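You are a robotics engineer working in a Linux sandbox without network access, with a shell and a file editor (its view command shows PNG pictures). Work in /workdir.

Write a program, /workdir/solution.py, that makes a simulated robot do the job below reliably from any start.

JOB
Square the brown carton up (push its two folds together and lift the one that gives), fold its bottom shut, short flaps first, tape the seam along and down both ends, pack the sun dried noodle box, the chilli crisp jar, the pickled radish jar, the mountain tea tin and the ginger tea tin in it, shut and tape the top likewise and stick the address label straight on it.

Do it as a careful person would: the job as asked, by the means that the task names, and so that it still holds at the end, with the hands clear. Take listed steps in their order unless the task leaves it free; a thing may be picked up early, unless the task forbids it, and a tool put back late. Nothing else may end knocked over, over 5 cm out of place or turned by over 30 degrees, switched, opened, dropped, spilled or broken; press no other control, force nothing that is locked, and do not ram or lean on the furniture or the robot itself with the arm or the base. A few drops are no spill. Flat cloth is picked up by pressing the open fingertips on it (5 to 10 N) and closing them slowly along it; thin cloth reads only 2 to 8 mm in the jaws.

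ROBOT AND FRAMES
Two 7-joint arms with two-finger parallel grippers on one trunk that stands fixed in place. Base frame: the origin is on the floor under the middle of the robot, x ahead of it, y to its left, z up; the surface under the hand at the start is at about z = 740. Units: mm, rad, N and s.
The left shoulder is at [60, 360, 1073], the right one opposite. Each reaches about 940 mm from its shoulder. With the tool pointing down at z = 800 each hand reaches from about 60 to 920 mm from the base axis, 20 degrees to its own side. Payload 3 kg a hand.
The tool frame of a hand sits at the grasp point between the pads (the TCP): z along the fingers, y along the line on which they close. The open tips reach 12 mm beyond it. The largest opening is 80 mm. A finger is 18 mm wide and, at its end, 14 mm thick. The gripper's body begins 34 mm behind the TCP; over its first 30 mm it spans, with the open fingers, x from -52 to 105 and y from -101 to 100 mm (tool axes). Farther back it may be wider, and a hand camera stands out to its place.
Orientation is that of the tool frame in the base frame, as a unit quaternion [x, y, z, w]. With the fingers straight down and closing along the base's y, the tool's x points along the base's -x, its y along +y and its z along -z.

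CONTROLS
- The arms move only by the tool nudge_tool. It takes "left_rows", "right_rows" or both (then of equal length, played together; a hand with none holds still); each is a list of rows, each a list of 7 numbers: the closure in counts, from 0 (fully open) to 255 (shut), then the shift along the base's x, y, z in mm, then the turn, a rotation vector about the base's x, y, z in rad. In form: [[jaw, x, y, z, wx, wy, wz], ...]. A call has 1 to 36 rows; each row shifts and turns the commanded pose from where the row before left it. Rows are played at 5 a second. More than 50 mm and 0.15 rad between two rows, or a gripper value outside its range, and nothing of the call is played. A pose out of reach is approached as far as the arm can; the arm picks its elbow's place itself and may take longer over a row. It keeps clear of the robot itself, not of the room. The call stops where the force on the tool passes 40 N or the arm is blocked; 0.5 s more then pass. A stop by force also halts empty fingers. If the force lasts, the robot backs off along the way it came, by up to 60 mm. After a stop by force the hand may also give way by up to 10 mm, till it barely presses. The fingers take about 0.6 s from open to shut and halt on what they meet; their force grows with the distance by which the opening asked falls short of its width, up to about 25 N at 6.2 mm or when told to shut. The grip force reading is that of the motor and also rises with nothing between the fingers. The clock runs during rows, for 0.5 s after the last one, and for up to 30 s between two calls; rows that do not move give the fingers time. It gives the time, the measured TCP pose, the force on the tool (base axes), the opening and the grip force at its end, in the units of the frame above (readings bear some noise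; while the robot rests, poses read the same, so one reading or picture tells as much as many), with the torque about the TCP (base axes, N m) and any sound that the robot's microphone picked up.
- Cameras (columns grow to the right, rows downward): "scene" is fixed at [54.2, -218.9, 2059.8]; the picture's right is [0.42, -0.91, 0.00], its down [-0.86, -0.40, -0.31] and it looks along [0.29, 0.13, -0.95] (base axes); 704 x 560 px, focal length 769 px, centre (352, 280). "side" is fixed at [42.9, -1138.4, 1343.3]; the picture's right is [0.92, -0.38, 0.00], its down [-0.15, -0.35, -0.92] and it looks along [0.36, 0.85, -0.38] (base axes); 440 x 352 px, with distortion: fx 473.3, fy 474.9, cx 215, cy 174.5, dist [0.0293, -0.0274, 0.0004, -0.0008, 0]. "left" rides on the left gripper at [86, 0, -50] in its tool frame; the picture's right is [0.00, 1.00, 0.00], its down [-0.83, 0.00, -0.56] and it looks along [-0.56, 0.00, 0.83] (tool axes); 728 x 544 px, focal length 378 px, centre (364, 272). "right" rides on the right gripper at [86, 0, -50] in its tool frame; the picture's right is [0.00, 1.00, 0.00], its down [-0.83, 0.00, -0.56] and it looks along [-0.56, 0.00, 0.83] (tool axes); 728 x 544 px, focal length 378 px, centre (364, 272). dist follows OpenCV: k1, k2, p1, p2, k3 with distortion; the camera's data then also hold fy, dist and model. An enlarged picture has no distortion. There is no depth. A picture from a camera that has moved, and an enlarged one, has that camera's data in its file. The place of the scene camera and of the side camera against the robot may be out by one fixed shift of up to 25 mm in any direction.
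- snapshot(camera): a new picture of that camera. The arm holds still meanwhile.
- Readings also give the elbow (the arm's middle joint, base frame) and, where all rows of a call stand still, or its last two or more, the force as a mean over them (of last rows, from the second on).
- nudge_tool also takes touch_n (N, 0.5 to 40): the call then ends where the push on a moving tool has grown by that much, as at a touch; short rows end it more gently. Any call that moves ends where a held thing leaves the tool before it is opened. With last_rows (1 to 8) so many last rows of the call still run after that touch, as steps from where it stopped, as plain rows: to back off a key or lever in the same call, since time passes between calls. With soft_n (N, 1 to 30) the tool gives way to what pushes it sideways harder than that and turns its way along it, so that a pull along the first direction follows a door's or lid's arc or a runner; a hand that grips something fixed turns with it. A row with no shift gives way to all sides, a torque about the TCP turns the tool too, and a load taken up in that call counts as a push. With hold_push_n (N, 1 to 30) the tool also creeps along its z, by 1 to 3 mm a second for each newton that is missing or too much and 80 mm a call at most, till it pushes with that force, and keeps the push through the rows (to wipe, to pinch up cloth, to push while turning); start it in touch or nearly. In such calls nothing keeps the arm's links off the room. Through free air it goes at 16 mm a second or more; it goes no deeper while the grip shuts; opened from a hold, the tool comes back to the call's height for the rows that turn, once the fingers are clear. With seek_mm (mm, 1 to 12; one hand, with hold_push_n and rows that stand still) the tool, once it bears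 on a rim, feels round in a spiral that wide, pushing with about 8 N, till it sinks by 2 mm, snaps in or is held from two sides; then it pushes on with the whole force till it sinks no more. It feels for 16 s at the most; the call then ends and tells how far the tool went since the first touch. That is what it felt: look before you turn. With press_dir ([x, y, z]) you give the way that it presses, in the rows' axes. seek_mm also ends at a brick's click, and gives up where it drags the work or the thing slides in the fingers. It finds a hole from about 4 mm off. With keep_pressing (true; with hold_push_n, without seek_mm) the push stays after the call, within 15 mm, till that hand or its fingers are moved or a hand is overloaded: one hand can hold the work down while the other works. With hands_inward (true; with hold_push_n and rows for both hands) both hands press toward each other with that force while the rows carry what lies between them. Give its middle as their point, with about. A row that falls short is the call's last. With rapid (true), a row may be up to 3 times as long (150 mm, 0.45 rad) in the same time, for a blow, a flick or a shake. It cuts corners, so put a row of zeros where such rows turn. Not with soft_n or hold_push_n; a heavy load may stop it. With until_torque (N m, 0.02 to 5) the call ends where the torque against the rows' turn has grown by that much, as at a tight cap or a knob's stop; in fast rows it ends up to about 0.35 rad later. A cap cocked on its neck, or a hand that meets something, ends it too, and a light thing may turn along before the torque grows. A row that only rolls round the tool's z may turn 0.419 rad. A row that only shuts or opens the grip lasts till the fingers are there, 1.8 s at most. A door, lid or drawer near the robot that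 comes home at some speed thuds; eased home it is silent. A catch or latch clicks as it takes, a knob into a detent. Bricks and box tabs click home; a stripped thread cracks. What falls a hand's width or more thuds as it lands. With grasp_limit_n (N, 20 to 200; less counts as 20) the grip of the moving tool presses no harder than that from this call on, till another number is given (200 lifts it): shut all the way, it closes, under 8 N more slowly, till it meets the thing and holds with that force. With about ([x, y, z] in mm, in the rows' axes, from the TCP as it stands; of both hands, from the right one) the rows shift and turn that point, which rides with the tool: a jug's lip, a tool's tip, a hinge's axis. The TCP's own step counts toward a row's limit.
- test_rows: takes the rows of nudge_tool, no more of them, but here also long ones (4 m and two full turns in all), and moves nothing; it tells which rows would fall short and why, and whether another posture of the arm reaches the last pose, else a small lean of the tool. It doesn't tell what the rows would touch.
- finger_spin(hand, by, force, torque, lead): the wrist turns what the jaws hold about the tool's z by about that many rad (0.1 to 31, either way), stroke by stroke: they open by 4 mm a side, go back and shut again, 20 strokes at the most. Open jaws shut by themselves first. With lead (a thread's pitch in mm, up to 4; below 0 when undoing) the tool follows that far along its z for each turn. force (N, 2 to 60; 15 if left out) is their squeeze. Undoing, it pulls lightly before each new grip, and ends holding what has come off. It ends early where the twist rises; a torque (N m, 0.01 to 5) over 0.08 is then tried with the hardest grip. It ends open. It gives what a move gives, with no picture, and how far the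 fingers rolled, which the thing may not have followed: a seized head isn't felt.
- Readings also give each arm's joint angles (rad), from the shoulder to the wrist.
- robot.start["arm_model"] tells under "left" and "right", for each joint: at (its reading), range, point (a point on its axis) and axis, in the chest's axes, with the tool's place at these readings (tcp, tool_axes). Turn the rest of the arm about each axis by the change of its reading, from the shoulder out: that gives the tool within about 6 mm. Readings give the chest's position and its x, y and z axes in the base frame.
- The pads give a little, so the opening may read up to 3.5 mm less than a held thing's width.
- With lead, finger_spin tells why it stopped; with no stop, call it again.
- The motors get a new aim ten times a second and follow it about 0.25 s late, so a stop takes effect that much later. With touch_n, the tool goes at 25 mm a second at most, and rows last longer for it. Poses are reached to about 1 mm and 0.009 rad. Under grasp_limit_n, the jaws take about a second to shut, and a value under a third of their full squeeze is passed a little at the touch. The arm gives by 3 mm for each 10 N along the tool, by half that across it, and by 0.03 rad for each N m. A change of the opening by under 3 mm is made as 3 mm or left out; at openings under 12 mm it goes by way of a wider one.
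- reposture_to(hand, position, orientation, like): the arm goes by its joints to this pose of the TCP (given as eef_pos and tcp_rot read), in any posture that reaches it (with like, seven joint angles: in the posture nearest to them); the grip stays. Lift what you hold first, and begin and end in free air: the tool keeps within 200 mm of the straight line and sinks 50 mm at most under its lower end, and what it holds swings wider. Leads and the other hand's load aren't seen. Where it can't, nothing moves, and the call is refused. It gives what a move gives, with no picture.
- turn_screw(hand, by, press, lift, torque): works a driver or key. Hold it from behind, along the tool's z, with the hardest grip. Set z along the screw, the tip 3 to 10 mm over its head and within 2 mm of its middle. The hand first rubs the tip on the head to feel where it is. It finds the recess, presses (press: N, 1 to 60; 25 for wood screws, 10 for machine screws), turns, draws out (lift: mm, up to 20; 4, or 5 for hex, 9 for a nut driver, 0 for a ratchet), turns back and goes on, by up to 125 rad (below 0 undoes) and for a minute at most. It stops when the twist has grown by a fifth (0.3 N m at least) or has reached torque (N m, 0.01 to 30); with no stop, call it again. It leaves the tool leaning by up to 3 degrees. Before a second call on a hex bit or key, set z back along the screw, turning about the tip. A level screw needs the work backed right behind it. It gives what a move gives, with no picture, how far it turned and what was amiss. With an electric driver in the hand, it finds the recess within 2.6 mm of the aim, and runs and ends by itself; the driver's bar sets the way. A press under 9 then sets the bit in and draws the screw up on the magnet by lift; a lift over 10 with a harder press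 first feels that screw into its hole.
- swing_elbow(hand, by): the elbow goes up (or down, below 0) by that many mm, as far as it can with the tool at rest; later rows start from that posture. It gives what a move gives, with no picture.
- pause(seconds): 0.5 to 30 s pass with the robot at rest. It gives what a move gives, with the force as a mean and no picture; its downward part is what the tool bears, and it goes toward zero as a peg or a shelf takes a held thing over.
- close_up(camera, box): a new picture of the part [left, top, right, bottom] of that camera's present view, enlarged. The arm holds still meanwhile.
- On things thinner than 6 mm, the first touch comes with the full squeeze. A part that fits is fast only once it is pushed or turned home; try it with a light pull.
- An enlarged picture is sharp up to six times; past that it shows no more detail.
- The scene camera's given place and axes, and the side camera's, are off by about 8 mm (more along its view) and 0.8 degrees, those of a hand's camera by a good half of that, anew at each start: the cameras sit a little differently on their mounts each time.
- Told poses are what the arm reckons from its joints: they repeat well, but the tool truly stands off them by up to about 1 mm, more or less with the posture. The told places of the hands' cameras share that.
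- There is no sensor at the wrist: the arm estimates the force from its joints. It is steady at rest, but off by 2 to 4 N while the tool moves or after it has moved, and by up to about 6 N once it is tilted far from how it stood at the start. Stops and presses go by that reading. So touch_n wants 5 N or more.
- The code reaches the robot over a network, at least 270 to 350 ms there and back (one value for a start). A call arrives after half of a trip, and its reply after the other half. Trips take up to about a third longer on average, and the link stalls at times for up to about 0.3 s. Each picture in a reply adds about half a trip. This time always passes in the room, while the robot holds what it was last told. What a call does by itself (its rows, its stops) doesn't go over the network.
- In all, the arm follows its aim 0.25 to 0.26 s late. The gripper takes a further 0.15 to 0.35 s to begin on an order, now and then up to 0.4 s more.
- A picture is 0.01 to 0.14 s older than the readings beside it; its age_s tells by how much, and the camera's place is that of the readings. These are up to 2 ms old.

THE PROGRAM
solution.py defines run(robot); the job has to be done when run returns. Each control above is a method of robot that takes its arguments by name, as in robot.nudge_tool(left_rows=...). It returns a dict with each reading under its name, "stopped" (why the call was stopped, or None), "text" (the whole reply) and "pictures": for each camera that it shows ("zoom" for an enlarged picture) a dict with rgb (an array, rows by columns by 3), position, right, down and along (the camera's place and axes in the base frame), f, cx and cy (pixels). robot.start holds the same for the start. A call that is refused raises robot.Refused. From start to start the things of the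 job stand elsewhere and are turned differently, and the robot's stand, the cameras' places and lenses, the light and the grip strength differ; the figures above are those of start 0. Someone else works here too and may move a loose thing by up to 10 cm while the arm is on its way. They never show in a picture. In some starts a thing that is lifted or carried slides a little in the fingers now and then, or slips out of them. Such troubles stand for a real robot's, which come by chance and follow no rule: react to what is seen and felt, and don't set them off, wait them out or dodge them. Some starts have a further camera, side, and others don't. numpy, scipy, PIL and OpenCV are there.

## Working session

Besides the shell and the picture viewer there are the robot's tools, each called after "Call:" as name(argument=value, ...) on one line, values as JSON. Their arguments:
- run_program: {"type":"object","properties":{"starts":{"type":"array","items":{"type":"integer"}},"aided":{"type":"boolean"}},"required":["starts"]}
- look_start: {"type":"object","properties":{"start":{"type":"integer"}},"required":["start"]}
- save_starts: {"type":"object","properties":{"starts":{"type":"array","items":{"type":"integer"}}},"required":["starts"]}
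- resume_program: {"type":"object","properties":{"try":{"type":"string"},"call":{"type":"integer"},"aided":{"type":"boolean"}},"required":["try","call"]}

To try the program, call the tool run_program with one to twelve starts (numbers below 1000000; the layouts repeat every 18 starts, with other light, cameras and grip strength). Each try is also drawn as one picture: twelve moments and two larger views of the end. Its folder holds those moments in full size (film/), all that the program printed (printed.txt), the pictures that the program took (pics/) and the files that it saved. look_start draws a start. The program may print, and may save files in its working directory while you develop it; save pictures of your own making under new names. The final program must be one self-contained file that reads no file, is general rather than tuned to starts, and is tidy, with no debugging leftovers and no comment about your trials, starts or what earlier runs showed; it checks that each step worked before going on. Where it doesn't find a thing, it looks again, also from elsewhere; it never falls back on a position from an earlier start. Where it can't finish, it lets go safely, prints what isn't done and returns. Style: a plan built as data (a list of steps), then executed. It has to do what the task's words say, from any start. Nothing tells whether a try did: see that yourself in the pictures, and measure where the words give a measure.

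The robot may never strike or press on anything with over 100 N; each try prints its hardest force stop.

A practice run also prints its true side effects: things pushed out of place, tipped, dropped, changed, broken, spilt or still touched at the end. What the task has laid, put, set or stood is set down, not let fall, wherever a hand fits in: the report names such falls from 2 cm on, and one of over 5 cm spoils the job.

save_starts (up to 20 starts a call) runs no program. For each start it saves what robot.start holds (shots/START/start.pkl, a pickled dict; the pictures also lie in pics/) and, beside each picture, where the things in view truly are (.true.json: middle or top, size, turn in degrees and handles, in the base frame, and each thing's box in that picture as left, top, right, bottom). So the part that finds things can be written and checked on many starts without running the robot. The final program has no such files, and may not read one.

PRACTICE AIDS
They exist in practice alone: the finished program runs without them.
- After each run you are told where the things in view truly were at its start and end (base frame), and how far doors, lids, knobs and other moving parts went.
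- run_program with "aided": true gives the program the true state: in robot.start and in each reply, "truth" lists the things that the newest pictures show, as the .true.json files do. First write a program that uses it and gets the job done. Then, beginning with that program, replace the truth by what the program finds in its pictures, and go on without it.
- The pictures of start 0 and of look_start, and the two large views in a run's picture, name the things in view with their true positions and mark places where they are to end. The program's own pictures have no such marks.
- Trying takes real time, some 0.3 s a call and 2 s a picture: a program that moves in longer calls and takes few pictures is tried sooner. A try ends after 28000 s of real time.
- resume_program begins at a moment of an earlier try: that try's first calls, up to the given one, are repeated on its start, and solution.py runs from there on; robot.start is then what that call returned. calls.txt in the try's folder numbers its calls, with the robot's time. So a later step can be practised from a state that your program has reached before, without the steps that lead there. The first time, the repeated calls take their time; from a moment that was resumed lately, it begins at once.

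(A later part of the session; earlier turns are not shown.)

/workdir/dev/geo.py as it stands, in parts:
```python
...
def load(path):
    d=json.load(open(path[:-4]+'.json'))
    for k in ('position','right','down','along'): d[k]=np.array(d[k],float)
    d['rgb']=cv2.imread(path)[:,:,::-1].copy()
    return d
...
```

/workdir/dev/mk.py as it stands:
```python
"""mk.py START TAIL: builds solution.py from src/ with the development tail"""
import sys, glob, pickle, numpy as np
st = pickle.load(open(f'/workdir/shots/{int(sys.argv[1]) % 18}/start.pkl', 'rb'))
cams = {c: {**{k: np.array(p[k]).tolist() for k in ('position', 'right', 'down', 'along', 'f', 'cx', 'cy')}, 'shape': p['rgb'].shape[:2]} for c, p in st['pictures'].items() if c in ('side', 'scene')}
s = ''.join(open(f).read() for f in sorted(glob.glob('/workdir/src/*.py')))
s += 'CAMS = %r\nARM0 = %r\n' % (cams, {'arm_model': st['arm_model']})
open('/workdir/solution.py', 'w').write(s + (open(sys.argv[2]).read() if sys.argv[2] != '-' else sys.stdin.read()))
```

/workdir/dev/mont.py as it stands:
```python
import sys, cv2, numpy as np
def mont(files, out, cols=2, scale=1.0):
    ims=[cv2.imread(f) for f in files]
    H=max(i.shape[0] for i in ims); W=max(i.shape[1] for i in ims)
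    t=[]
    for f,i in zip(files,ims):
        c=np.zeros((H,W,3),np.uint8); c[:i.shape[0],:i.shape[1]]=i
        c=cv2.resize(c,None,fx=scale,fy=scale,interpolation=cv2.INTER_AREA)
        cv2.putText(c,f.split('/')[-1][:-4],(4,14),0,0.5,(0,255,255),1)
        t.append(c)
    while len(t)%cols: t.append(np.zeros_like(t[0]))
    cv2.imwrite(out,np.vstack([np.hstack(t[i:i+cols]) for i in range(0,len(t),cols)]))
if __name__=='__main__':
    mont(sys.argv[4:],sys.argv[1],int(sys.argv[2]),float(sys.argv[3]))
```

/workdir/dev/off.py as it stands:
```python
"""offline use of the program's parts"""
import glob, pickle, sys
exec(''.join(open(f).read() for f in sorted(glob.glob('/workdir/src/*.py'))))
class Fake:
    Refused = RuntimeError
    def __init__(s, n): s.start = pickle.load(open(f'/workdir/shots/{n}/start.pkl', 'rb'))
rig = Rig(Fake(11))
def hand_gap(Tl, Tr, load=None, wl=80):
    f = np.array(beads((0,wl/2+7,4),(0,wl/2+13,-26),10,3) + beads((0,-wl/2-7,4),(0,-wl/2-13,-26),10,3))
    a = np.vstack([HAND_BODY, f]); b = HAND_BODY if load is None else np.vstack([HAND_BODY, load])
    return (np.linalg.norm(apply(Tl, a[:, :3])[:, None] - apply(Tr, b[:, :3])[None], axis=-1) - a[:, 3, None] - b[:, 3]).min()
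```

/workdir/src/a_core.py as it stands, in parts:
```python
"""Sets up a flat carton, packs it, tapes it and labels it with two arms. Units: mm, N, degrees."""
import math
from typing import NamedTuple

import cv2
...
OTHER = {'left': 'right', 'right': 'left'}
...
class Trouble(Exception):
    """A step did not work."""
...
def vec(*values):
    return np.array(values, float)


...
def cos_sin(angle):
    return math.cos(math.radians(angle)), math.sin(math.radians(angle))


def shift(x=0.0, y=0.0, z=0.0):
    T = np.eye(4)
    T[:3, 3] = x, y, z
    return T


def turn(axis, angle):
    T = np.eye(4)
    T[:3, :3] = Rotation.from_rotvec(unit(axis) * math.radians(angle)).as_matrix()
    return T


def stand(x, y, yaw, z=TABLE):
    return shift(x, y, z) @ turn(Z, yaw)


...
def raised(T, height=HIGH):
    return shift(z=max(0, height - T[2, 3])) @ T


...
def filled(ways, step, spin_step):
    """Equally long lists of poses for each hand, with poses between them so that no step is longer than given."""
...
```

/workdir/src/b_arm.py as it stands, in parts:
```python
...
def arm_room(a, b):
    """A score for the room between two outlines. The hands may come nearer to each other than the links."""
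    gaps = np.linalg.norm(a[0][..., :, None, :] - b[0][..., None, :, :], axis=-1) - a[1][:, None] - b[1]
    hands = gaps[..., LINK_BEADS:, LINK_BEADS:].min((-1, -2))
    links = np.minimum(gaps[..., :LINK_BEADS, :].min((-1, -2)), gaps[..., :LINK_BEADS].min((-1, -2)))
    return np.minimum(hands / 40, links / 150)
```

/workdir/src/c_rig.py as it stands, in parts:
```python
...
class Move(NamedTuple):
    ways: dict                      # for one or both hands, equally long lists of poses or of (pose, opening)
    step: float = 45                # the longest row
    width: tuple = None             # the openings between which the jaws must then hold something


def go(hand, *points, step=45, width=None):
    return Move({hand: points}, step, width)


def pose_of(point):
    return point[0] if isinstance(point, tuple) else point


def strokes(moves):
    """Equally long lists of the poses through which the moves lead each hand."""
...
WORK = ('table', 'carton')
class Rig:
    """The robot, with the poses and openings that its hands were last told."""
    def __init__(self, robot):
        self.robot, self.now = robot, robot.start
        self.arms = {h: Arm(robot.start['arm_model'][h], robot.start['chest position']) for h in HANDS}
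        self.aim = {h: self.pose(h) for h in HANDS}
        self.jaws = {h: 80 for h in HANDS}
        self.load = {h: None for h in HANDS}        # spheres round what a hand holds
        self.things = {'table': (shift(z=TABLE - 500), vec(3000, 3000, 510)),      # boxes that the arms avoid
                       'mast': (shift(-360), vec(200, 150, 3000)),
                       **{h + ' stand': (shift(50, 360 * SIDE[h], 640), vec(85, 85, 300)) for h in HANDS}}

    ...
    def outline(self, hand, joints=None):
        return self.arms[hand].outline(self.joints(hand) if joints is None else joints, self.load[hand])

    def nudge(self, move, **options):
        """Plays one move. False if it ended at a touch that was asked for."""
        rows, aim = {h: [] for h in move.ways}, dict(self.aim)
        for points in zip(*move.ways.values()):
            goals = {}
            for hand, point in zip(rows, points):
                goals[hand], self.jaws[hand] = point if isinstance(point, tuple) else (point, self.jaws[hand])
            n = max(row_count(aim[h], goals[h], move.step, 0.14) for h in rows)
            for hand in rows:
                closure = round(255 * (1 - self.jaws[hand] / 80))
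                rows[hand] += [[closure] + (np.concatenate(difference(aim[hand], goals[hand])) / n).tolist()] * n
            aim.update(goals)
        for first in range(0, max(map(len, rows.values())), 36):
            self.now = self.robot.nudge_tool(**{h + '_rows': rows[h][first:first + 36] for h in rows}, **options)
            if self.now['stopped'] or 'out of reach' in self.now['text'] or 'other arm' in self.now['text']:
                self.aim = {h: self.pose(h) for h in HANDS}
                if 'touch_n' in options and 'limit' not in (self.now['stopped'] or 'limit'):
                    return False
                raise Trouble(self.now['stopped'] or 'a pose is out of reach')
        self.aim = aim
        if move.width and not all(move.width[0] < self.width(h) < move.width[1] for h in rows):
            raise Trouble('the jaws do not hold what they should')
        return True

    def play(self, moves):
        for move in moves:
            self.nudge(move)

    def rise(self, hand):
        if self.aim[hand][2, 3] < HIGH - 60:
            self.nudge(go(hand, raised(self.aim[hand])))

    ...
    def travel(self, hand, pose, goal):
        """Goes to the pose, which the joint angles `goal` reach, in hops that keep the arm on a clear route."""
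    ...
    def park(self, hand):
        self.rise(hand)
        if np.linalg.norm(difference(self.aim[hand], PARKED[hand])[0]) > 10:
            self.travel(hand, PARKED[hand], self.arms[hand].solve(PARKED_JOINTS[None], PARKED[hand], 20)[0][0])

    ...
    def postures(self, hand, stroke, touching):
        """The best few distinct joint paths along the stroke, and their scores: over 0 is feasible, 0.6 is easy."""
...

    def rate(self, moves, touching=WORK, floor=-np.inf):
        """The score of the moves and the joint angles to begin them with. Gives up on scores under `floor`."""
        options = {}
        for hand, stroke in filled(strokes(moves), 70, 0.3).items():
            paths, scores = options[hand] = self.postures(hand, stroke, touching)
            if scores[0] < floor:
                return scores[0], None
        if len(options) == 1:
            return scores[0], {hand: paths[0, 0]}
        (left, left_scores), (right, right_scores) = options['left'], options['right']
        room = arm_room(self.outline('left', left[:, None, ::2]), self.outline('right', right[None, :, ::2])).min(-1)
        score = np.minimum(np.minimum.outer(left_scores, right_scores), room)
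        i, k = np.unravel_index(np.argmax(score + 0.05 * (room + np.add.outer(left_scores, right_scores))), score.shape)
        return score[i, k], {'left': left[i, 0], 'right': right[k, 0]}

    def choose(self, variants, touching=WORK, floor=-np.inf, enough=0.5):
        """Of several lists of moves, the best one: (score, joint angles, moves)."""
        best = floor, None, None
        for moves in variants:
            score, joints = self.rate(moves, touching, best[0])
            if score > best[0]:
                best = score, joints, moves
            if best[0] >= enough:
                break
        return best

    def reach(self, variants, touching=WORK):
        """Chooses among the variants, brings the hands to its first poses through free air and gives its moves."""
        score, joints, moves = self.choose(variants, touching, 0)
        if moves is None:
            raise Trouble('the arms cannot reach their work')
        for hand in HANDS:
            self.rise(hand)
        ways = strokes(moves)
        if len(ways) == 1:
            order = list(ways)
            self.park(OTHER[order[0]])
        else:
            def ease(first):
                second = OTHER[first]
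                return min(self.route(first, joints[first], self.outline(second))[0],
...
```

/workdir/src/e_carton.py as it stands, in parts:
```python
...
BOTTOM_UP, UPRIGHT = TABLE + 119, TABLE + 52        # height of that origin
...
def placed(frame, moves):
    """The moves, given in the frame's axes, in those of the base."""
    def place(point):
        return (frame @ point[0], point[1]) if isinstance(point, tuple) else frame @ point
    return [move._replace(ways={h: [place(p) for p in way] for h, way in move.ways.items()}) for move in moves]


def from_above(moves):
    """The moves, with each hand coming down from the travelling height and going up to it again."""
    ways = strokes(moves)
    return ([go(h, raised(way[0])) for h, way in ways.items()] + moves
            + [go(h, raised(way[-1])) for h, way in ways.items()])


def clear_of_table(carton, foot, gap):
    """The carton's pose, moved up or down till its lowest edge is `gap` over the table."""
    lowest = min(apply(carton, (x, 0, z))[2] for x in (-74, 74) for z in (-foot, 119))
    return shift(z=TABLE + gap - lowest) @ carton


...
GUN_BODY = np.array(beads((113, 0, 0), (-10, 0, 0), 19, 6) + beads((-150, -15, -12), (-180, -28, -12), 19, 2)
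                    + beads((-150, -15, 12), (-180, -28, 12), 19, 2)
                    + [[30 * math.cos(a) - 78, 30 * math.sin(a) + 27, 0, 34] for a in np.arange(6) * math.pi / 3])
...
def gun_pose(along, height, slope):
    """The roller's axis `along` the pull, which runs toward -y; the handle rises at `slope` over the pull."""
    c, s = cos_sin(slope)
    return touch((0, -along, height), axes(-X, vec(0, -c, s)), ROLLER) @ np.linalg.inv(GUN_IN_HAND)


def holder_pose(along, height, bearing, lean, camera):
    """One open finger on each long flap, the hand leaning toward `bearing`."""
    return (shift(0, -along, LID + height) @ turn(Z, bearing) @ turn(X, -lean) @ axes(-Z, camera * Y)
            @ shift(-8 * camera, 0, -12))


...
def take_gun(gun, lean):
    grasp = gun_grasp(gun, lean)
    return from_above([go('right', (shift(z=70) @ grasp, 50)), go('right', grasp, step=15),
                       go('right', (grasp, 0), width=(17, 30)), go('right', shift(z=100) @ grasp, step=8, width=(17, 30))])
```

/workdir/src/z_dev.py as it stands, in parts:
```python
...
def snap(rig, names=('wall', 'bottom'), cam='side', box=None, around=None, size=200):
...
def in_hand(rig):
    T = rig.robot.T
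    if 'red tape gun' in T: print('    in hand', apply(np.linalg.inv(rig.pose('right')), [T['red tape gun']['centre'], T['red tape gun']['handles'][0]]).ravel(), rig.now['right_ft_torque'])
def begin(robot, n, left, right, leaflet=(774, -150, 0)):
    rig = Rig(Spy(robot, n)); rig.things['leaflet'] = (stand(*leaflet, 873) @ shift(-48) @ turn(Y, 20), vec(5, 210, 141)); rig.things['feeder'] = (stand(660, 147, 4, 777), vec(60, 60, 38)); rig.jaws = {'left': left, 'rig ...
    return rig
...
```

View /workdir/pics/m.png

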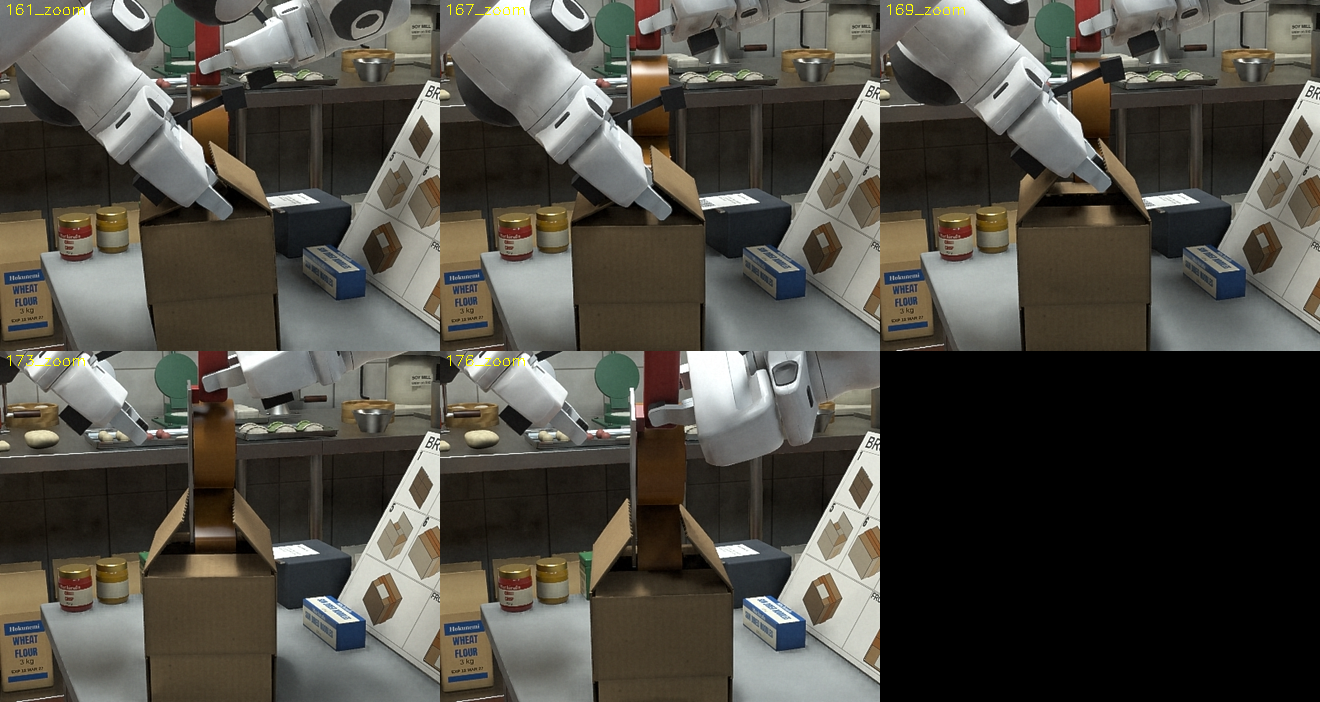

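```bash
cd /workdir; python3 - <<'E'
p='src/c_rig.py'; s=open(p).read()
old=s[s.index("    def rate("):]
new='''    def rate(self, moves, touching=WORK, floor=-np.inf):
        """The score of the moves and the joint angles to begin them with. Gives up on scores under `floor`."""
        options = {}
        for hand, stroke in filled(strokes(moves), 70, 0.3).items():
            paths, scores = options[hand] = self.postures(hand, stroke, touching)
            if scores[0] < floor:
                return scores[0], None
        if len(options) == 1:
            if OTHER[hand] == self.busy:
                scores = np.minimum(scores, arm_room(self.outline(hand, paths), self.outline(self.busy)).min(1))
            return scores.max(), {hand: paths[np.argmax(scores), 0]}
        first = list(takewhile(lambda move: list(move.ways) == list(moves[0].ways)[:1], moves))
        alone = len(*filled(strokes(first), 70, 0.3).values()) - 1 if first else 0
        (left, left_scores), (right, right_scores) = options['left'], options['right']
        room = arm_room(self.outline('left', left[:, None, alone::2]), self.outline('right', right[None, :, alone::2]))
        room, scores = room.min(-1), np.minimum.outer(left_scores, right_scores)
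        score = np.minimum(scores, room)
        i, k = np.unravel_index(np.argmax(score + 0.05 * (room + np.add.outer(left_scores, right_scores))), score.shape)
        return score[i, k], {'left': left[i, 0], 'right': right[k, 0]}

    def choose(self, variants, touching=WORK, floor=-np.inf, enough=0.5):
        """Of several lists of moves, the best one: (score, joint angles, moves)."""
        best = floor, None, None
        for moves in variants:
            score, joints = self.rate(moves, touching, best[0])
            if score > best[0]:
                best = score, joints, moves
            if best[0] >= enough:
                break
        return best

    def prepare(self, variants, touching=WORK):
        """The moves of the best variant. The first one of each hand tells the posture to travel into."""
        score, joints, moves = self.choose(variants, touching, 0)
        if moves is None:
            raise Trouble('the arms cannot reach their work')
        return [move._replace(joints={h: joints.pop(h) for h in move.ways if h in joints}) for move in moves]

    def play(self, moves):
        waiting = {hand for move in moves for hand in move.joints}
        for move in moves:
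            for hand, joints in move.joints.items():
                other = OTHER[hand]
                self.rise(hand)
                if other != self.busy and (other in waiting or all(other not in m.ways for m in moves)):
                    self.park(other)
                self.travel(hand, pose_of(move.ways[hand][0]), joints)
                waiting.remove(hand)
            self.nudge(move)

    def perform(self, variants, touching=WORK):
        self.play(self.prepare(variants, touching))
'''
s=s.replace(old,new)
s=s.replace('''    def play(self, moves):
        for move in moves:
            self.nudge(move)

''','')
s=s.replace("must then hold something\n","must then hold something\n    joints: dict = {}               # the postures in which hands begin, if they have to travel here first\n")
s=s.replace("        self.things = {","        self.busy = None                            # the hand that must stay where it is\n        self.things = {")
s=s.replace("""        for first in range(0, max(map(len, rows.values())), 36):""","""        idle = all(len(rows[h]) == 1 and np.abs(rows[h][0][1:]).max() < 2 and self.jaws[h] == jaws[h] for h in rows)
        for first in range(0, 0 if idle and move.joints else max(map(len, rows.values())), 36):""")
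s=s.replace("rows, aim = {h: [] for h in move.ways}, dict(self.aim)","rows, aim, jaws = {h: [] for h in move.ways}, dict(self.aim), dict(self.jaws)")
s=s.replace("""        idle = all(len(rows[h]) == 1 and np.abs(rows[h][0][1:]).max() < 2 and self.jaws[h] == jaws[h] for h in rows)
        for first in range(0, 0 if idle and move.joints else max(map(len, rows.values())), 36):""","""        for first in range(0, max(map(len, rows.values())), 36):""").replace("rows, aim, jaws = {h: [] for h in move.ways}, dict(self.aim), dict(self.jaws)","rows, aim = {h: [] for h in move.ways}, dict(self.aim)")
open(p,'w').write(s)
p='src/a_core.py'; s=open(p).read()
s=s.replace("import math\n","import math\nfrom itertools import takewhile\n"); open(p,'w').write(s)
p='src/e_carton.py'; s=open(p).read()
old=s[s.index("def from_above"):s.index("def clear_of_table")]
new='''def from_above(moves):
    """The moves, with each hand coming down from the travelling height and going up to it again."""
    ways, out = strokes(moves), []
    for move in moves:
        fresh = {h: [raised(ways[h][0])] for h in move.ways if all(h not in m.ways for m in out)}
        out += [Move(fresh), move] if fresh else [move]
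    return out + [go(hand, raised(way[-1])) for hand, way in ways.items()]


'''
s=s.replace(old,new); open(p,'w').write(s)
E
cat > /tmp/tape.py <<'E'
def tape(carton, bearing, lean, camera):
    def hold(height, share=1): return holder_pose(62, height, bearing * share, lean * share, camera)
    def gun(*points, step): return go('right', *[gun_pose(*p) for p in points], step=step)
    aside = shift(*(carton[:3, :3].T @ vec(-50, 170, 40)))
    corner = [(-104 - 12 * cos_sin(a)[0], 52 + 12 * cos_sin(a)[1], 95 + a / 9) for a in (0, 30, 60, 90)]
    return placed(carton, [
        go('left', (hold(150, 0), 64)), go('left', hold(55, 0)), go('left', hold(5, 0), step=8), go('left', (hold(5, 0), 50), *[hold(5 - 6 * s, s) for s in (.25, .5, .75, 1)], step=8),
        gun((-150, 110, 95), step=45), gun((-150, 2, 95), step=25),
        gun((-120, 2, 95), step=15), gun((-98, 2, 95), step=3), gun((-102, 10, 95), (-102, 36, 95), (-114, 48, 95), step=4),
        gun(*corner, (-98, 60, 105), (-88, 60, 105), step=4), go('left', hold(30), step=10), go('left', hold(60)), go('left', aside @ hold(75)),
        gun((0, 60, 82), step=8), gun((98, 60, 60), step=8), gun((112, 52, 35), step=4), gun((112, 0, 35), step=4), gun((112, 0, 65), step=4)])
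HOLDS = [(b, l, c) for b in (55, 30) for l in (25, 45) for c in (-1, 1)]
E
cat /tmp/tape.py > /tmp/t.py; cat >> /tmp/t.py <<'E'
def run(robot):
    rig = begin(robot, 106, 12, 50)
    F = stand(434.5, -137, -14, BOTTOM_UP)
    gun = stand(409, -398, 7) @ shift(125, 27.3)
    rig.things['carton'] = (F, vec(76, 106, 70)); rig.load['right'] = GUN_BODY
    moves = rig.prepare([tape(F, *h) for h in HOLDS]); rig.load['right'] = None
    def look(size=260, dy=0): snap(rig, ('front bottom', 'back bottom'), around=F[:3, 3] + vec(0, dy, 70), size=size); in_hand(rig); print('    ', rig.robot.T.get('brown carton', {}).get('centre'))
    rig.play(moves[:4]); look(); rig.busy = 'left'
    rig.perform([take_gun(gun, lean) for lean in (8, 0, -8)]); rig.load['right'] = GUN_BODY
    for k, m in enumerate(moves[:15]):
        if k >= 4: rig.play([m])
        if k in (8, 9, 10, 13, 14): look()
E
python3 dev/mk.py 11 /tmp/t.py; cat > /tmp/o.py <<'E'
exec(open('/workdir/dev/off.py').read()); exec(open('/tmp/tape.py').read())
from multiprocessing import Pool
Rig.choose=_choose
rig.things['leaflet'] = (stand(774,-150,0, 873) @ shift(-48) @ turn(Y, 20), vec(5, 210, 141))
rig.things['feeder']=(stand(660,147,4,777),vec(60,60,38))
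def job(a):
    F=stand(*a,BOTTOM_UP); rig.things['carton']=(F,vec(76,106,70)); rig.load['right']=GUN_BODY
    return a,[rig.rate(tape(F,*h),floor=0)[0] for h in HOLDS]
with Pool(2) as p:
    for a,f in p.map(job,[(434.5,-137,-14)]+[(x,y,w) for x in (390,430,470) for y in (-180,-130) for w in (-40,-28,-15)]):
        print(a,' '.join('%.2f'%v for v in f))
E
OMP_NUM_THREADS=1 python3 /tmp/o.py
```

```text
(434.5, -137, -14) -0.09 0.22 -0.39 0.18 -0.28 0.01 -0.10 -0.10
(390, -180, -40) -0.10 0.34 0.23 0.09 0.27 0.34 0.28 0.28
(390, -180, -28) -0.02 0.33 0.01 0.19 0.07 0.35 0.27 0.26
(390, -180, -15) 0.00 0.26 0.08 0.05 -0.29 0.04 -0.07 -0.07
(390, -130, -40) -0.04 0.26 0.11 0.09 0.26 0.26 0.15 0.26
(390, -130, -28) -0.02 0.31 0.01 0.15 0.15 0.35 0.13 0.25
(390, -130, -15) -0.12 0.26 -0.02 0.15 -0.05 0.04 -0.02 -0.07
(430, -180, -40) -0.31 0.42 0.14 0.11 0.33 0.35 0.28 0.28
(430, -180, -28) -0.06 0.41 0.15 0.05 0.13 0.35 0.21 0.28
(430, -180, -15) -0.11 0.26 0.02 0.06 -0.33 0.04 -0.07 -0.07
(430, -130, -40) 0.01 0.35 0.18 0.17 0.35 0.35 0.24 0.28
(430, -130, -28) -0.07 0.38 0.28 0.09 0.23 0.35 0.22 0.28
(430, -130, -15) -0.07 0.26 -0.62 0.20 -0.05 0.04 -0.07 -0.07
(470, -180, -40) -0.05 0.49 0.35 0.20 0.35 0.35 0.28 0.28
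(470, -180, -28) -0.68 0.44 0.13 0.11 0.17 0.35 0.28 0.28
(470, -180, -15) -0.04 0.26 -0.12 0.12 -0.02 0.04 -0.07 -0.07
(470, -130, -40) 0.01 0.42 0.34 0.24 0.35 0.35 0.28 0.28
(470, -130, -28) -0.06 0.37 0.27 0.08 0.23 0.35 0.28 0.28
(470, -130, -15) 0.00 0.22 -0.02 0.19 0.04 0.04 -0.07 -0.07
```

Call:
resume_program(try="054_start11", call=106, aided=true)

```text
start 11: the program ran to its end; ended at 288 s after 35 calls; force stops 0; side effects: gp gun is still touched; picture: runs/057_start11/film.png
truly, at the start (base frame, mm): brown carton middle [378.0, -52.0, 742.0], turned -90.0 degrees; sun dried noodle box middle [630.0, -45.0, 760.0], turned -90.0 degrees; brown carton inside top [336.0, -52.0, 813.0], turned -90.0 degrees; chilli crisp jar middle [311.0, 208.0, 772.0], turned -33.0 degrees; pickled radish jar middle [332.0, 110.0, 772.0], turned 99.0 degrees; mountain tea tin middle [460.0, 184.0, 774.0], turned -88.0 degrees; ginger tea tin middle [518.0, 116.0, 774.0], turned -79.0 degrees; address label middle [625.0, 143.0, 815.0], turned -86.0 degrees; carton leaflet middle [774.0, -150.0, 873.0], turned -90.0 degrees; brown carton back top flap middle [462.0, -192.0, 751.0], turned to 0.0 degrees (shut 90.0, open 0.0); red tape gun middle [500.0, -369.0, 769.0], turned 7.0 degrees; brown carton right top flap middle [458.0, -222.0, 744.0], turned to -0.0 degrees (shut 90.0, open 0.0); brown carton front top flap middle [461.0, -52.0, 742.0], turned to 0.0 degrees (shut 90.0, open 0.0); brown carton left top flap middle [457.0, -22.0, 748.0], turned to 0.0 degrees (shut 90.0, open 0.0); brown carton back wall middle [378.0, -192.0, 751.0], turned to 178.0 degrees (shut 90.0, open 0.0); brown carton right wall middle [378.0, -222.0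, 744.0], turned to 2.0 degrees (shut 90.0, open 0.0)
truly, at the end (base frame, mm): brown carton middle [324.0, -329.0, 859.0], turned -101.0 degrees; sun dried noodle box middle [630.0, -45.0, 760.0], turned -90.0 degrees; brown carton inside top [394.0, -343.0, 901.0], turned -101.0 degrees; chilli crisp jar middle [311.0, 208.0, 772.0], turned -33.0 degrees; pickled radish jar middle [371.0, 225.0, 772.0], turned 99.0 degrees; mountain tea tin middle [442.0, 225.0, 774.0], turned -90.0 degrees; ginger tea tin middle [505.0, 225.0, 774.0], turned -90.0 degrees; address label middle [625.0, 143.0, 815.0], turned -86.0 degrees; red tape gun middle [402.0, -255.0, 1063.0], turned 74.0 degrees; brown carton front bottom flap middle [350.0, -334.0, 930.0], turned to 49.1 degrees (shut 90.0, open 0.0); brown carton back bottom flap middle [438.0, -351.0, 931.0], turned to 49.1 degrees (shut 90.0, open 0.0); brown carton left bottom flap middle [407.0, -278.0, 905.0], turned to 86.6 degrees (shut 90.0, open 0.0); brown carton right bottom flap middle [382.0, -408.0, 905.0], turned to 86.6 degrees (shut 90.0, open 0.0); brown carton left wall middle [414.0, -243.0, 859.0], turned to 89.9 degrees (shut 90.0, open 0.0); brown carton back wall middle [465.0, -357.0, 859.0], turned to 90.1 degrees (shut 90.0, open 0.0); brown carton right wall middle [375.0, -443.0, 859.0], turned to 89.9 degrees (shut 90.0, open 0.0)
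truly, parts that move: brown carton back top flap turns from 90 (shut) to 0 (open) degrees: 0 at the start, 0 to 1.5 on the way, 1.5 at the end; brown carton right top flap turns from 90 (shut) to 0 (open) degrees: -0 at the start, -0 to -0 on the way, 0 at the end; brown carton front top flap turns from 90 (shut) to 0 (open) degrees: 0 at the start, 0 to 0.9 on the way, 0.9 at the end; brown carton left top flap turns from 90 (shut) to 0 (open) degrees: 0 at the start, 0 to 0 on the way, -0 at the end; brown carton back wall turns from 90 (shut) to 0 (open) degrees: 178 at the start, 89.7 to 178 on the way, 90.1 at the end; brown carton right wall turns from 90 (shut) to 0 (open) degrees: 2 at the start, 2 to 90.3 on the way, 89.9 at the end; brown carton front bottom flap turns from 90 (shut) to 0 (open) degrees: 41.7 at the start, 41.7 to 86.3 on the way, 49.1 at the end; brown carton back bottom flap turns from 90 (shut) to 0 (open) degrees: 50.3 at the start, 49.1 to 86.7 on the way, 49.1 at the end
    score 0.22 [1] {'left': array([-1.3, -0.6,  2.1,  1.5,  0.5,  1.3, -1.1]), 'right': array([0.3, 0.7, 0.3, 1.1, 0.8, 2.2, 1.1])}
107 r [ 330 -480 1120] F[ 2 -1  1] w50 [-0.1 -0.9 -0.2  2.7 -0.2  1.3 -0.2]
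108 l [ 431  -24 1178] F[ 1 -2  0] w12 [-0.2 -0.1  0.6  2.2  1.3  1.5  1. ]
109 l [ 410  -81 1208] F[ 2 -1 -2] w12 [-0.6 -0.3  1.1  2.   1.1  1.4  0.3]
110 l [ 405 -146 1167] F[ 1  0 -1] w12 [-1.  -0.4  1.6  1.8  0.8  1.4 -0.4]
111 l [ 418 -205 1073] F[ 2  0 -2] w12 [-1.3 -0.6  2.1  1.5  0.6  1.3 -1.1]
112 l [ 417 -205 1073] F[1 0 1] w64
113 l [ 417 -205  978] F[1 1 0] w64
114 l [ 418 -206  933] F[2 0 8] w64
115 l [ 422 -199  928] F[0 1 7] w50
116 SNAP back b 86; front b 86
     [366.0, -126.0, 859.0]
    score 0.33 [2] {'right': array([-0.8, -0.5,  0.6,  2.4,  0.3,  1.3, -0.4])}
117 r [ 456 -392 1090] F[ 0 -1  0] w50 [-0.7 -0.5  0.6  2.4  0.2  1.3 -0.4]
118 r [ 455 -392 1090] F[ 1 -1  0] w50
119 r [ 455 -393  840] F[1 0 0] w50
120 r [ 456 -393  769] F[ 0 -1  1] w50
121 r [ 455 -393  769] F[-4  0 10] w22
122 r [ 456 -392  870] F[ 1 -2 -4] w22
123 r [ 455 -393 1090] F[ 1 -1 -5] w22
124 r [ 529 -121 1171] F[ 0  2 -4] w22 [-0.2  0.2  0.4  1.7  0.6  1.8  0.4]
125 r [ 483   58 1151] F[ 3  1 -1] w22 [0.3 0.7 0.3 1.1 0.8 2.2 1.1]
126 r [ 483   57 1152] F[ 4  0 -3] w22
127 r [ 482   57 1044] F[ 2  3 -2] w22
128 r [ 475   28 1043] F[ 2  2 -4] w22
129 r [ 470    9 1044] F[ 4  6 -2] w22
130 r [ 473   22 1089] F[ 1  1 -2] w22
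131 SNAP back b 86; front b 86
    in hand [-46.1  17.7  17.5  42.2   0.1 -14.2] [0.09, -0.12, -0.3]
     [366.0, -126.0, 859.0]
132 r [ 475   31 1095] F[ 4 13 10] w22 heard: rip
133 SNAP back b 87; front b 86
    in hand [-45.2  19.1  17.9  41.9  -2.3 -13.6] [0.87, -0.03, 0.39]
     [366.0, -127.0, 859.0]
134 l [ 420 -198  956] F[ 0 -1 -1] w50 heard: rip
135 SNAP back b 62; front b 59
    in hand [-45.   17.2  17.5  42.4  -0.7 -12.9] [0.34, -0.01, 0.2]
     [363.0, -138.0, 859.0]
136 l [ 420 -199  986] F[ 0  0 -3] w50
137 l [ 370  -29 1040] F[ 0 -1  0] w50
138 r [ 435 -128 1109] F[3 4 0] w22
139 SNAP back b 49; front b 49
    in hand [-46.   17.   17.2  42.8   0.2 -10.9] [0.17, -0.12, 0.17]
     [343.0, -223.0, 859.0]
140 r [ 393 -294 1097] F[ 4  4 -3] w22
141 SNAP back b 49; front b 49
    in hand [-46.8  17.6  16.8  42.8   0.6 -11.2] [0.11, 0.21, 0.5]
     [324.0, -329.0, 859.0]
```

```bash
cd /workdir; python3 dev/mont.py pics/m.png 3 1.0 runs/057*/pics/*.png
```

```text
(no output)
```

View /workdir/pics/m.png

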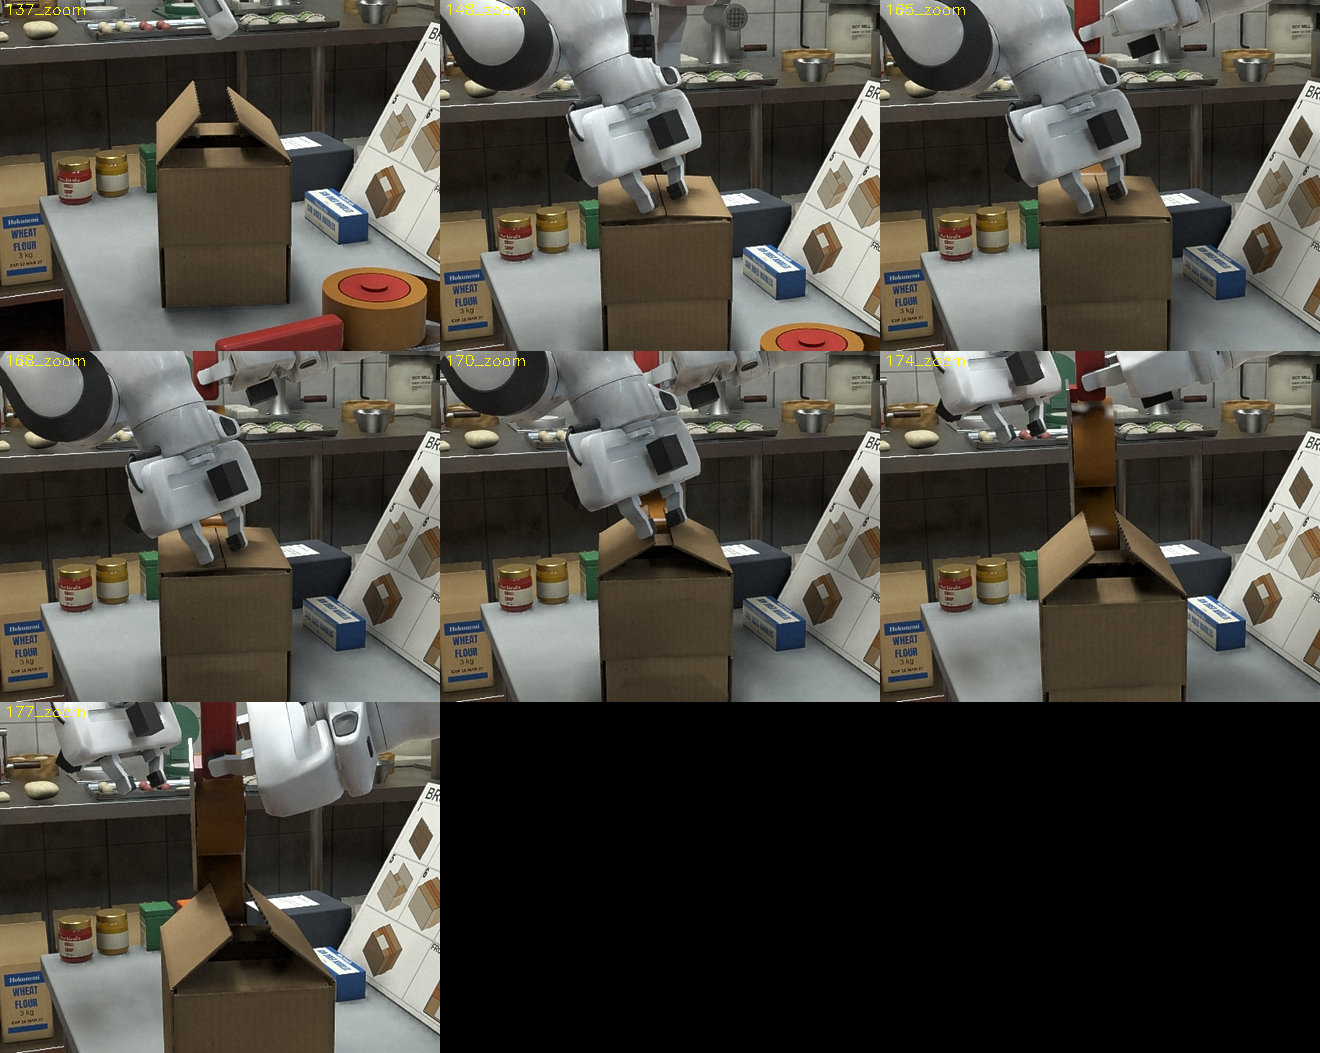

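```bash
cd /workdir; for r in 045 046 048 049; do echo "== $r"; sed -n '/^def run/,$p' runs/${r}_*/solution.py | cut -c1-220 | head -24; cut -c1-170 runs/${r}_*/printed.txt | head -40; done; ls runs/04[5-9]*/pics
```

```text
== 045
def run(robot):
    b = Bot(robot); B = Box(b, 'bottom'); b.jaw['left'] = 130
    p0, R0 = b.cmd['right']; p1, R1 = gun(B, -230, 30, 60, 30); o = Rot.from_matrix(R1 @ R0.T).as_rotvec()
    for k in (0, .1, .2, .3, .4, .6, 1):
        b.go('right', p0 + (p1 - p0) * k, Rot.from_rotvec(o * k).as_matrix() @ R0, step=30)
        b.snap('side', ('tape',), box=[130, 60, 350, 280]); p, R = b.pose('right')
        if 'red tape gun' in b.T: print(R.T @ (V(*b.T['red tape gun']['centre']) - p), b.last['right_ft_torque'], b.last['right_gripper_force'])
        if b.last['stopped']: break
   SNAP C back bottom 90.3; C front bottom 90.3; C left bottom 90.0; C left wall 89.7; C right bottom 90.0
      box [ 488. -112.  859.] yaw -2.0 tilt 90
 t 252.7 | r [ 454.7 -393.4  887.8] F[ 0.4 -0.4 -3.7] w22.0 
   SNAP red tape gun [500.0, -370.0, 885.0] y7.0 t3
[-45.1  17.9  15.8] [-0.1, 0.21, -0.02] 26.1
 t 254.6 | r [ 460.4 -380.7  905.8] F[-1.7 -0.3 -5.5] w22.0 
   SNAP red tape gun [510.0, -368.0, 909.0] y-5.0 t11
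[-45.8  17.   15.6] [-0.06, 0.0, -0.08] 25.3
 t 256.6 | r [ 466.1 -369.6  923.7] F[-0.6 -0.3 -3.9] w22.0 
   SNAP red tape gun [516.0, -369.0, 931.0] y-17.0 t23
[-45.3  16.6  14.7] [0.04, 0.24, 0.07] 25.9
 t 258.7 | r [ 471.4 -357.7  941.9] F[-0.5  0.8 -4.7] w22.0 
   SNAP red tape gun [521.0, -368.0, 950.0] y-29.0 t34
[-45.5  17.3  16. ] [0.04, 0.28, 0.04] 26.3
 t 260.6 | r [ 477.5 -346.2  960.1] F[-1.7  0.2 -5.4] w22.0 
   SNAP red tape gun [523.0, -369.0, 967.0] y-40.0 t45
[-46.1  16.5  15.5] [0.35, 0.0, -0.24] 25.9
 t 263.2 | r [ 486.  -329.3  988.9] F[-0.2  0.5 -4.1] w22.0 
    >> right hand out of reach, approached as far as the arm can: row 5 (row 5: joint 4, 6 at its end (1 is at the shoulder); short by 10.0 mm and 0.14 rad)
    off right [-3.1 -4.1 -6.6] 0.142
   SNAP red tape gun [522.0, -366.0, 988.0] y-56.0 t60
[-46.   16.7  15.9] [0.24, 0.12, -0.08] 25.8
 t 264.8 | r [ 486.8 -326.7  991. ] F[-0.1  1.1 -5. ] w22.0 
    >> right hand out of reach, approached as far as the arm can: row 1 (row 1: joint 4, 6 at its end (1 is at the shoulder); short by 6.0 mm and 0.087 rad)
    off right [-25.4 -47.  -76.3] 1.245
   SNAP red tape gun [521.0, -364.0, 988.0] y-57.0 t61
[-45.3  16.7  15.4] [0.27, -0.01, -0.21] 26.1
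== 046
def run(robot):
    b = Bot(robot); b.jaw['left'] = 130
    b.path(left=[(b.cmd['left'][0] + V(0, 0, 40), None)], step=10); B = Box(b, 'bottom')
    RL = B.Q @ rot(X, -35) @ fzx(-Z, Y)
    b.path(left=[at(B.P(0, 70, 52 + 40), RL, [8, 0, 12]), at(B.P(0, 70, 52 - 2), RL, [8, 0, 12])], step=8); B.look()
    box = [160, 130, 300, 270]
    b.path(right=[gun(B, -130, 2, 90)]); gunlook(b, B, box=box)
    b.path(right=[gun(B, -108, 2, 90)], step=3, touch_n=6); gunlook(b, B, box=box); print(B.Q.T @ (b.pose('right')[0] + b.pose('right')[1] @ ROLLER - B.c))
    b.path(right=[gun(B, -110, 2, 90), gun(B, -110, 25, 90)], step=4); gunlook(b, B, box=box)
    b.path(right=[gun(B, -110, 48, 90)], step=4); gunlook(b, B, box=box)
 t 259.7 | l [487.7 -22.9 954.3] F[ 0.5  0.2 -1.3] w39.1 
    off left [ -1.5   1.3 -10.4] 0.009
   SNAP C back bottom 61.4; C front bottom 59.2; C left bottom 87.7; C left wall 89.5; C right bottom 87.9
      box [ 485.  -100.5  859. ] yaw -4.0 tilt 90
 t 262.5 | l [490.1 -29.5 923.6] F[ 0.3 -0.9 22.8] w38.4 
   SNAP C back bottom 90.3; C front bottom 90.3; C left bottom 90.0; C left wall 89.5; C right bottom 90.0
      box [ 485.5 -105.5  859. ] yaw -4.0 tilt 90
 t 264.1 | r [ 473.8 -269.7 1046.8] F[-1.3 -3.4 -2.6] w22.0 
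   SNAP C back bottom 90.3; C front bottom 90.3; red tape gun [474.0, -287.0, 998.0] y46.0 t90
       [414.0, -100.0, 859.0] T [0.24, 0.05, 0.38]
 t 267.1 | r [ 475.2 -249.9 1046.5] F[-1.  -6.5 -1.1] w22.0 
   SNAP C back bottom 90.3; C front bottom 90.3; red tape gun [475.0, -268.0, 999.0] y-87.0 t90
       [414.0, -100.0, 859.0] T [-0.37, 0.3, 0.2]
[  -0.2 -114.2    0.8]
 t 269.9 | r [ 474.9 -250.8 1069.5] F[-0.9 -4.5 -3.8] w22.0 
   SNAP C back bottom 90.3; C front bottom 90.3; red tape gun [475.0, -269.0, 1022.0] y-85.0 t90
       [414.0, -100.0, 859.0] T [-0.34, 0.18, 0.08]
 t 272.6 | r [ 474.8 -250.7 1092.3] F[-0.7 -4.5 -2.6] w22.0 
   SNAP C back bottom 90.3; C front bottom 90.3; red tape gun [475.0, -269.0, 1044.0] y-84.0 t90
       [414.0, -100.0, 859.0] T [-0.1, 0.03, 0.21]
== 048
def run(robot):
    b = Bot(robot); b.jaw['left'] = 130; B = Box(b, 'bottom')
    box = [140, 110, 300, 270]
    def rel(): print('   roller', B.Q.T @ (b.pose('right')[0] + b.pose('right')[1] @ ROLLER - B.c))
    b.path(left=[(b.cmd['left'][0] + V(0, 60, 60), None)], step=15); gunlook(b, B, box=box)
    p, R = look_pose(B.P(0, 104, 20), [-0.5, -0.75, -0.45], 330, [0.8, -0.5, 0])
    b.go('left', V(520, 300, 1080)); b.repost('left', p, R)
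    lb = [184, 120, 544, 390]
    b.path(right=[gun(B, -30, 60, 90), gun(B, 30, 62, 65), gun(B, 100, 62, 45)], step=8); rel(); gunlook(b, B, 'left', lb)
    b.path(right=[gun(B, 112, 60, 42), gun(B, 116, 50, 38), gun(B, 115, 25, 35), gun(B, 115, 4, 35)], step=5); rel(); gunlook(b, B, 'left', lb)
    for e in (45, 55, 65):
        b.path(right=[gun(B, 116 + (e - 45) * .5, 4, e)], rstep=0.05); gunlook(b, B, 'left', lb)
    b.path(right=[gun(B, 135, -10, 65)], step=5); gunlook(b, B, 'left', lb)
   SNAP C back bottom 87.8; C front bottom 87.7; C left bottom 89.5; C left wall 89.5; C right bottom 89.5
      box [ 486.5 -105.5  859. ] yaw -4.0 tilt 90
 t 308.7 | l [489.9  30.6 983.1] F[ 1.4  0.2 -0.3] w39.1 
    off left [-0.8  0.1 -2.9] 0.002
   SNAP C back bottom 52.3; C front bottom 52.1
       [416.0, -72.0, 859.0] T [0.26, -0.12, 0.49]
 t 312.3 | l [ 520.2  299.6 1077.1] F[-0.3  0.7 -0.7] w39.1 
repost t 316.2 | l [ 602.6  160.9 1025.1] F[ 2.3 -1.8 -1.6] w39.1 
    q ('l', [-0.864, 0.586, 1.244, 1.897, -0.063, 1.171, -1.765]) ('r', [-0.581, -0.953, 1.129, 2.728, 2.796, 0.281, 1.716])
 t 324.4 | r [ 493.6    6.2 1094.9] F[-1.6 -3.2  3.2] w0.0 
    >> right hand out of reach, approached as far as the arm can: row 2 (row 2: joint 5, 6 at its end (1 is at the shoulder); short by 10.0 mm and 0.035 rad)
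    off right [ -7.4 -95.   18.1] 0.253
   roller [ 1.7 46.9 58.3]
   SNAP C back bottom 52.3; C front bottom 52.1
       [416.0, -72.0, 859.0] T [0.17, 0.13, 0.42]
 t 328.1 | r [ 494.9   10.1 1072.3] F[-2.  -2.5  1.9] w0.0 
    off right [  -8.9 -131.4   74.4] 0.42
   roller [ 4.2 49.6 36.2]
   SNAP C back bottom 52.3; C front bottom 52.1
       [416.0, -72.0, 859.0] T [0.07, 0.03, 0.37]
 t 330.3 | r [ 492.7  -14.9 1093.3] F[-1.4 -2.6  0.2] w0.0 
    off right [  -9.4 -132.1   74.5] 0.417
   SNAP C back bottom 52.3; C front bottom 52.1
       [416.0, -72.0, 859.0] T [0.01, -0.11, 0.56]
 t 332.5 | r [ 491.5  -37.7 1109.4] F[-0.1 -1.1  1.7] w0.0 
    off right [  -8.9 -131.2   74.3] 0.416
   SNAP C back bottom 52.3; C front bottom 52.1
       [416.0, -72.0, 859.0] T [0.09, 0.14, 0.05]
 t 334.7 | r [ 489.3  -63.5 1120.7] F[ 0.7 -1.5  0. ] w0.0 
    off right [  -9.3 -131.    74.6] 0.415
   SNAP C back bottom 52.3; C front bottom 52.1
       [416.0, -72.0, 859.0] T [0.02, 0.06, 0.12]
 t 336.9 | r [ 490.4  -55.3 1107. ] F[-0.6 -2.   1.3] w0.0 
    off right [  -8.8 -131.8   74.9] 0.413
   SNAP C back bottom 52.3; C front bottom 52.1
       [416.0, -72.0, 859.0] T [0.0, 0.16, 0.38]
== 049
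def run(robot):
    b = Bot(robot); b.jaw['left'] = 130; B = Box(b, 'bottom')
    box = [140, 60, 320, 240]
    def chk():
        r = b.r.close_up(camera='side', box=box); T = {t['name']: t for t in r['truth']}; p, R = b.pose('right')
        if 'red tape gun' in T: print('     in hand', R.T @ (V(*T['red tape gun']['centre']) - p), R.T @ (V(*T['red tape gun']['handles'][0]) - p), b.last['right_ft_torque'], b.last['right_gripper_force'])
    chk()
    for k in range(8):
        b.path(right=[gun(B, -95, 59 - k % 3, 75)], step=3); chk()
        if b.last['right_grip_width'] < 10: break
        b.path(right=[gun(B, -95, 80, 75)], step=20)
    chk()
   SNAP C back bottom 90.3; C front bottom 90.3; C left bottom 90.0; C left wall 89.5; C right bottom 90.0
      box [ 486.  -105.5  859. ] yaw -4.0 tilt 90
     in hand [-47.5  17.5  16.5] [ 41.    0.2 -14.6] [0.21, -0.01, 0.39] 25.9
 t 287.7 | r [ 480.3 -188.  1107.7] F[ 0.  -3.4 -0.9] w22.0 
    >> heard: rip
    off right [-0.1 -2.6  1.1] 0.033
     in hand [-46.8  17.3  17.2] [ 42.5  -0.3 -12.8] [-0.32, 0.31, 0.26] 26.1
 t 289.5 | r [ 480.2 -186.3 1128.1] F[ 0.2 -2.  -3.4] w22.0 
 t 291.9 | r [ 480.2 -188.2 1106.9] F[ 0.1 -7.2  4.4] w22.0 
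    off right [-0.2 -2.8  1.3] 0.037
     in hand [-47.6  17.9  16.5] [ 41.1  -0.6 -13.2] [-0.43, 0.38, 0.56] 25.9
 t 293.9 | r [ 480.8 -185.8 1127.5] F[-1.4 -2.8 -2.4] w22.0 
 t 296.3 | r [ 480.1 -187.7 1106.5] F[-0.8 -5.2  6.2] w22.0 
    off right [-0.3 -2.3  1.9] 0.038
     in hand [-47.1  17.5  16.4] [ 41.4  -0.  -13.2] [-0.54, 0.21, 0.44] 26.0
 t 298.3 | r [ 480.7 -185.6 1127.4] F[-0.3 -1.6 -2.3] w22.0 
 t 300.5 | r [ 479.8 -188.1 1107.4] F[-0.8 -4.6  2.9] w22.0 
    off right [-0.6 -2.7  0.8] 0.035
     in hand [-46.7  17.2  16.6] [ 41.7  -0.5 -13. ] [-0.48, 0.18, 0.34] 26.1
 t 302.3 | r [ 480.6 -185.8 1127.3] F[-1.3 -1.2 -3.5] w22.0 
 t 304.8 | r [ 479.8 -187.4 1106.7] F[-1.  -4.   4.4] w22.0 
    off right [-0.6 -2.   1.1] 0.038
     in hand [-47.2  17.7  16.8] [ 41.2   0.2 -12.8] [-0.58, 0.08, 0.36] 26.2
 t 306.6 | r [ 480.8 -186.3 1126.8] F[ 0.3 -2.9 -3. ] w22.0 
 t 309.1 | r [ 479.7 -187.7 1105.8] F[ 0.4 -5.3  6.2] w22.0 
    off right [-0.7 -2.3  1.2] 0.04
     in hand [-47.5  18.2  17.1] [ 41.3  -0.1 -12.7] [-0.56, 0.33, 0.28] 25.8
 t 311.0 | r [ 480.5 -185.7 1126.5] F[-0.5 -1.3 -4. ] w22.0 
 t 313.3 | r [ 480.5 -187.5 1107.5] F[ 0.1 -6.3  2.9] w22.0 
    off right [ 0.1 -2.1  0.9] 0.037
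     in hand [-46.9  17.7  17.1] [ 41.2   0.2 -13.6] [-0.49, 0.06, 0.35] 26.0
 t 315.1 | r [ 480.3 -186.2 1126.6] F[-0.8 -3.1 -4.1] w22.0 
 t 317.5 | r [ 480.1 -187.9 1106.5] F[-0.4 -5.5  5.7] w22.0 
    off right [-0.3 -2.5  0.9] 0.04
     in hand [-47.3  18.1  16.6] [ 40.5  -0.4 -12.9] [-0.48, 0.19, 0.35] 26.1
 t 319.4 | r [ 480.6 -185.7 1125.9] F[ 0.1 -1.9 -2.4] w22.0 
     in hand [-47.4  17.6  17. ] [ 40.6  -0.4 -13.4] [0.33, 0.28, 0.15] 25.7
runs/045_start11/pics:
179_zoom.json
179_zoom.png
181_zoom.json
181_zoom.png
183_zoom.json
183_zoom.png
185_zoom.json
185_zoom.png
188_zoom.json
188_zoom.png
190_zoom.json
190_zoom.png
192_zoom.json
192_zoom.png
194_zoom.json
194_zoom.png

runs/046_start11/pics:
185_right.json
185_right.png
187_zoom.json
187_zoom.png
189_zoom.json
189_zoom.png
191_zoom.json
191_zoom.png
193_zoom.json
193_zoom.png
195_zoom.json
195_zoom.png
198_zoom.json
198_zoom.png

runs/047_start11/pics:
200_zoom.json
200_zoom.png
201_zoom.json
201_zoom.png
205_zoom.json
205_zoom.png
210_zoom.json
210_zoom.png
212_zoom.json
212_zoom.png
217_zoom.json
217_zoom.png

runs/048_start11/pics:
219_zoom.json
219_zoom.png
220_zoom.json
220_zoom.png
222_zoom.json
222_zoom.png
228_zoom.json
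228_zoom.png
231_zoom.json
231_zoom.png
233_zoom.json
233_zoom.png
235_zoom.json
235_zoom.png
237_zoom.json
237_zoom.png
239_zoom.json
239_zoom.png

runs/049_start11/pics:
209_zoom.json
209_zoom.png
210_zoom.json
210_zoom.png
213_zoom.json
213_zoom.png
216_zoom.json
216_zoom.png
219_zoom.json
219_zoom.png
222_zoom.json
222_zoom.png
226_zoom.json
226_zoom.png
229_zoom.json
229_zoom.png
232_zoom.json
232_zoom.png
235_zoom.json
235_zoom.png
237_zoom.json
237_zoom.png
```

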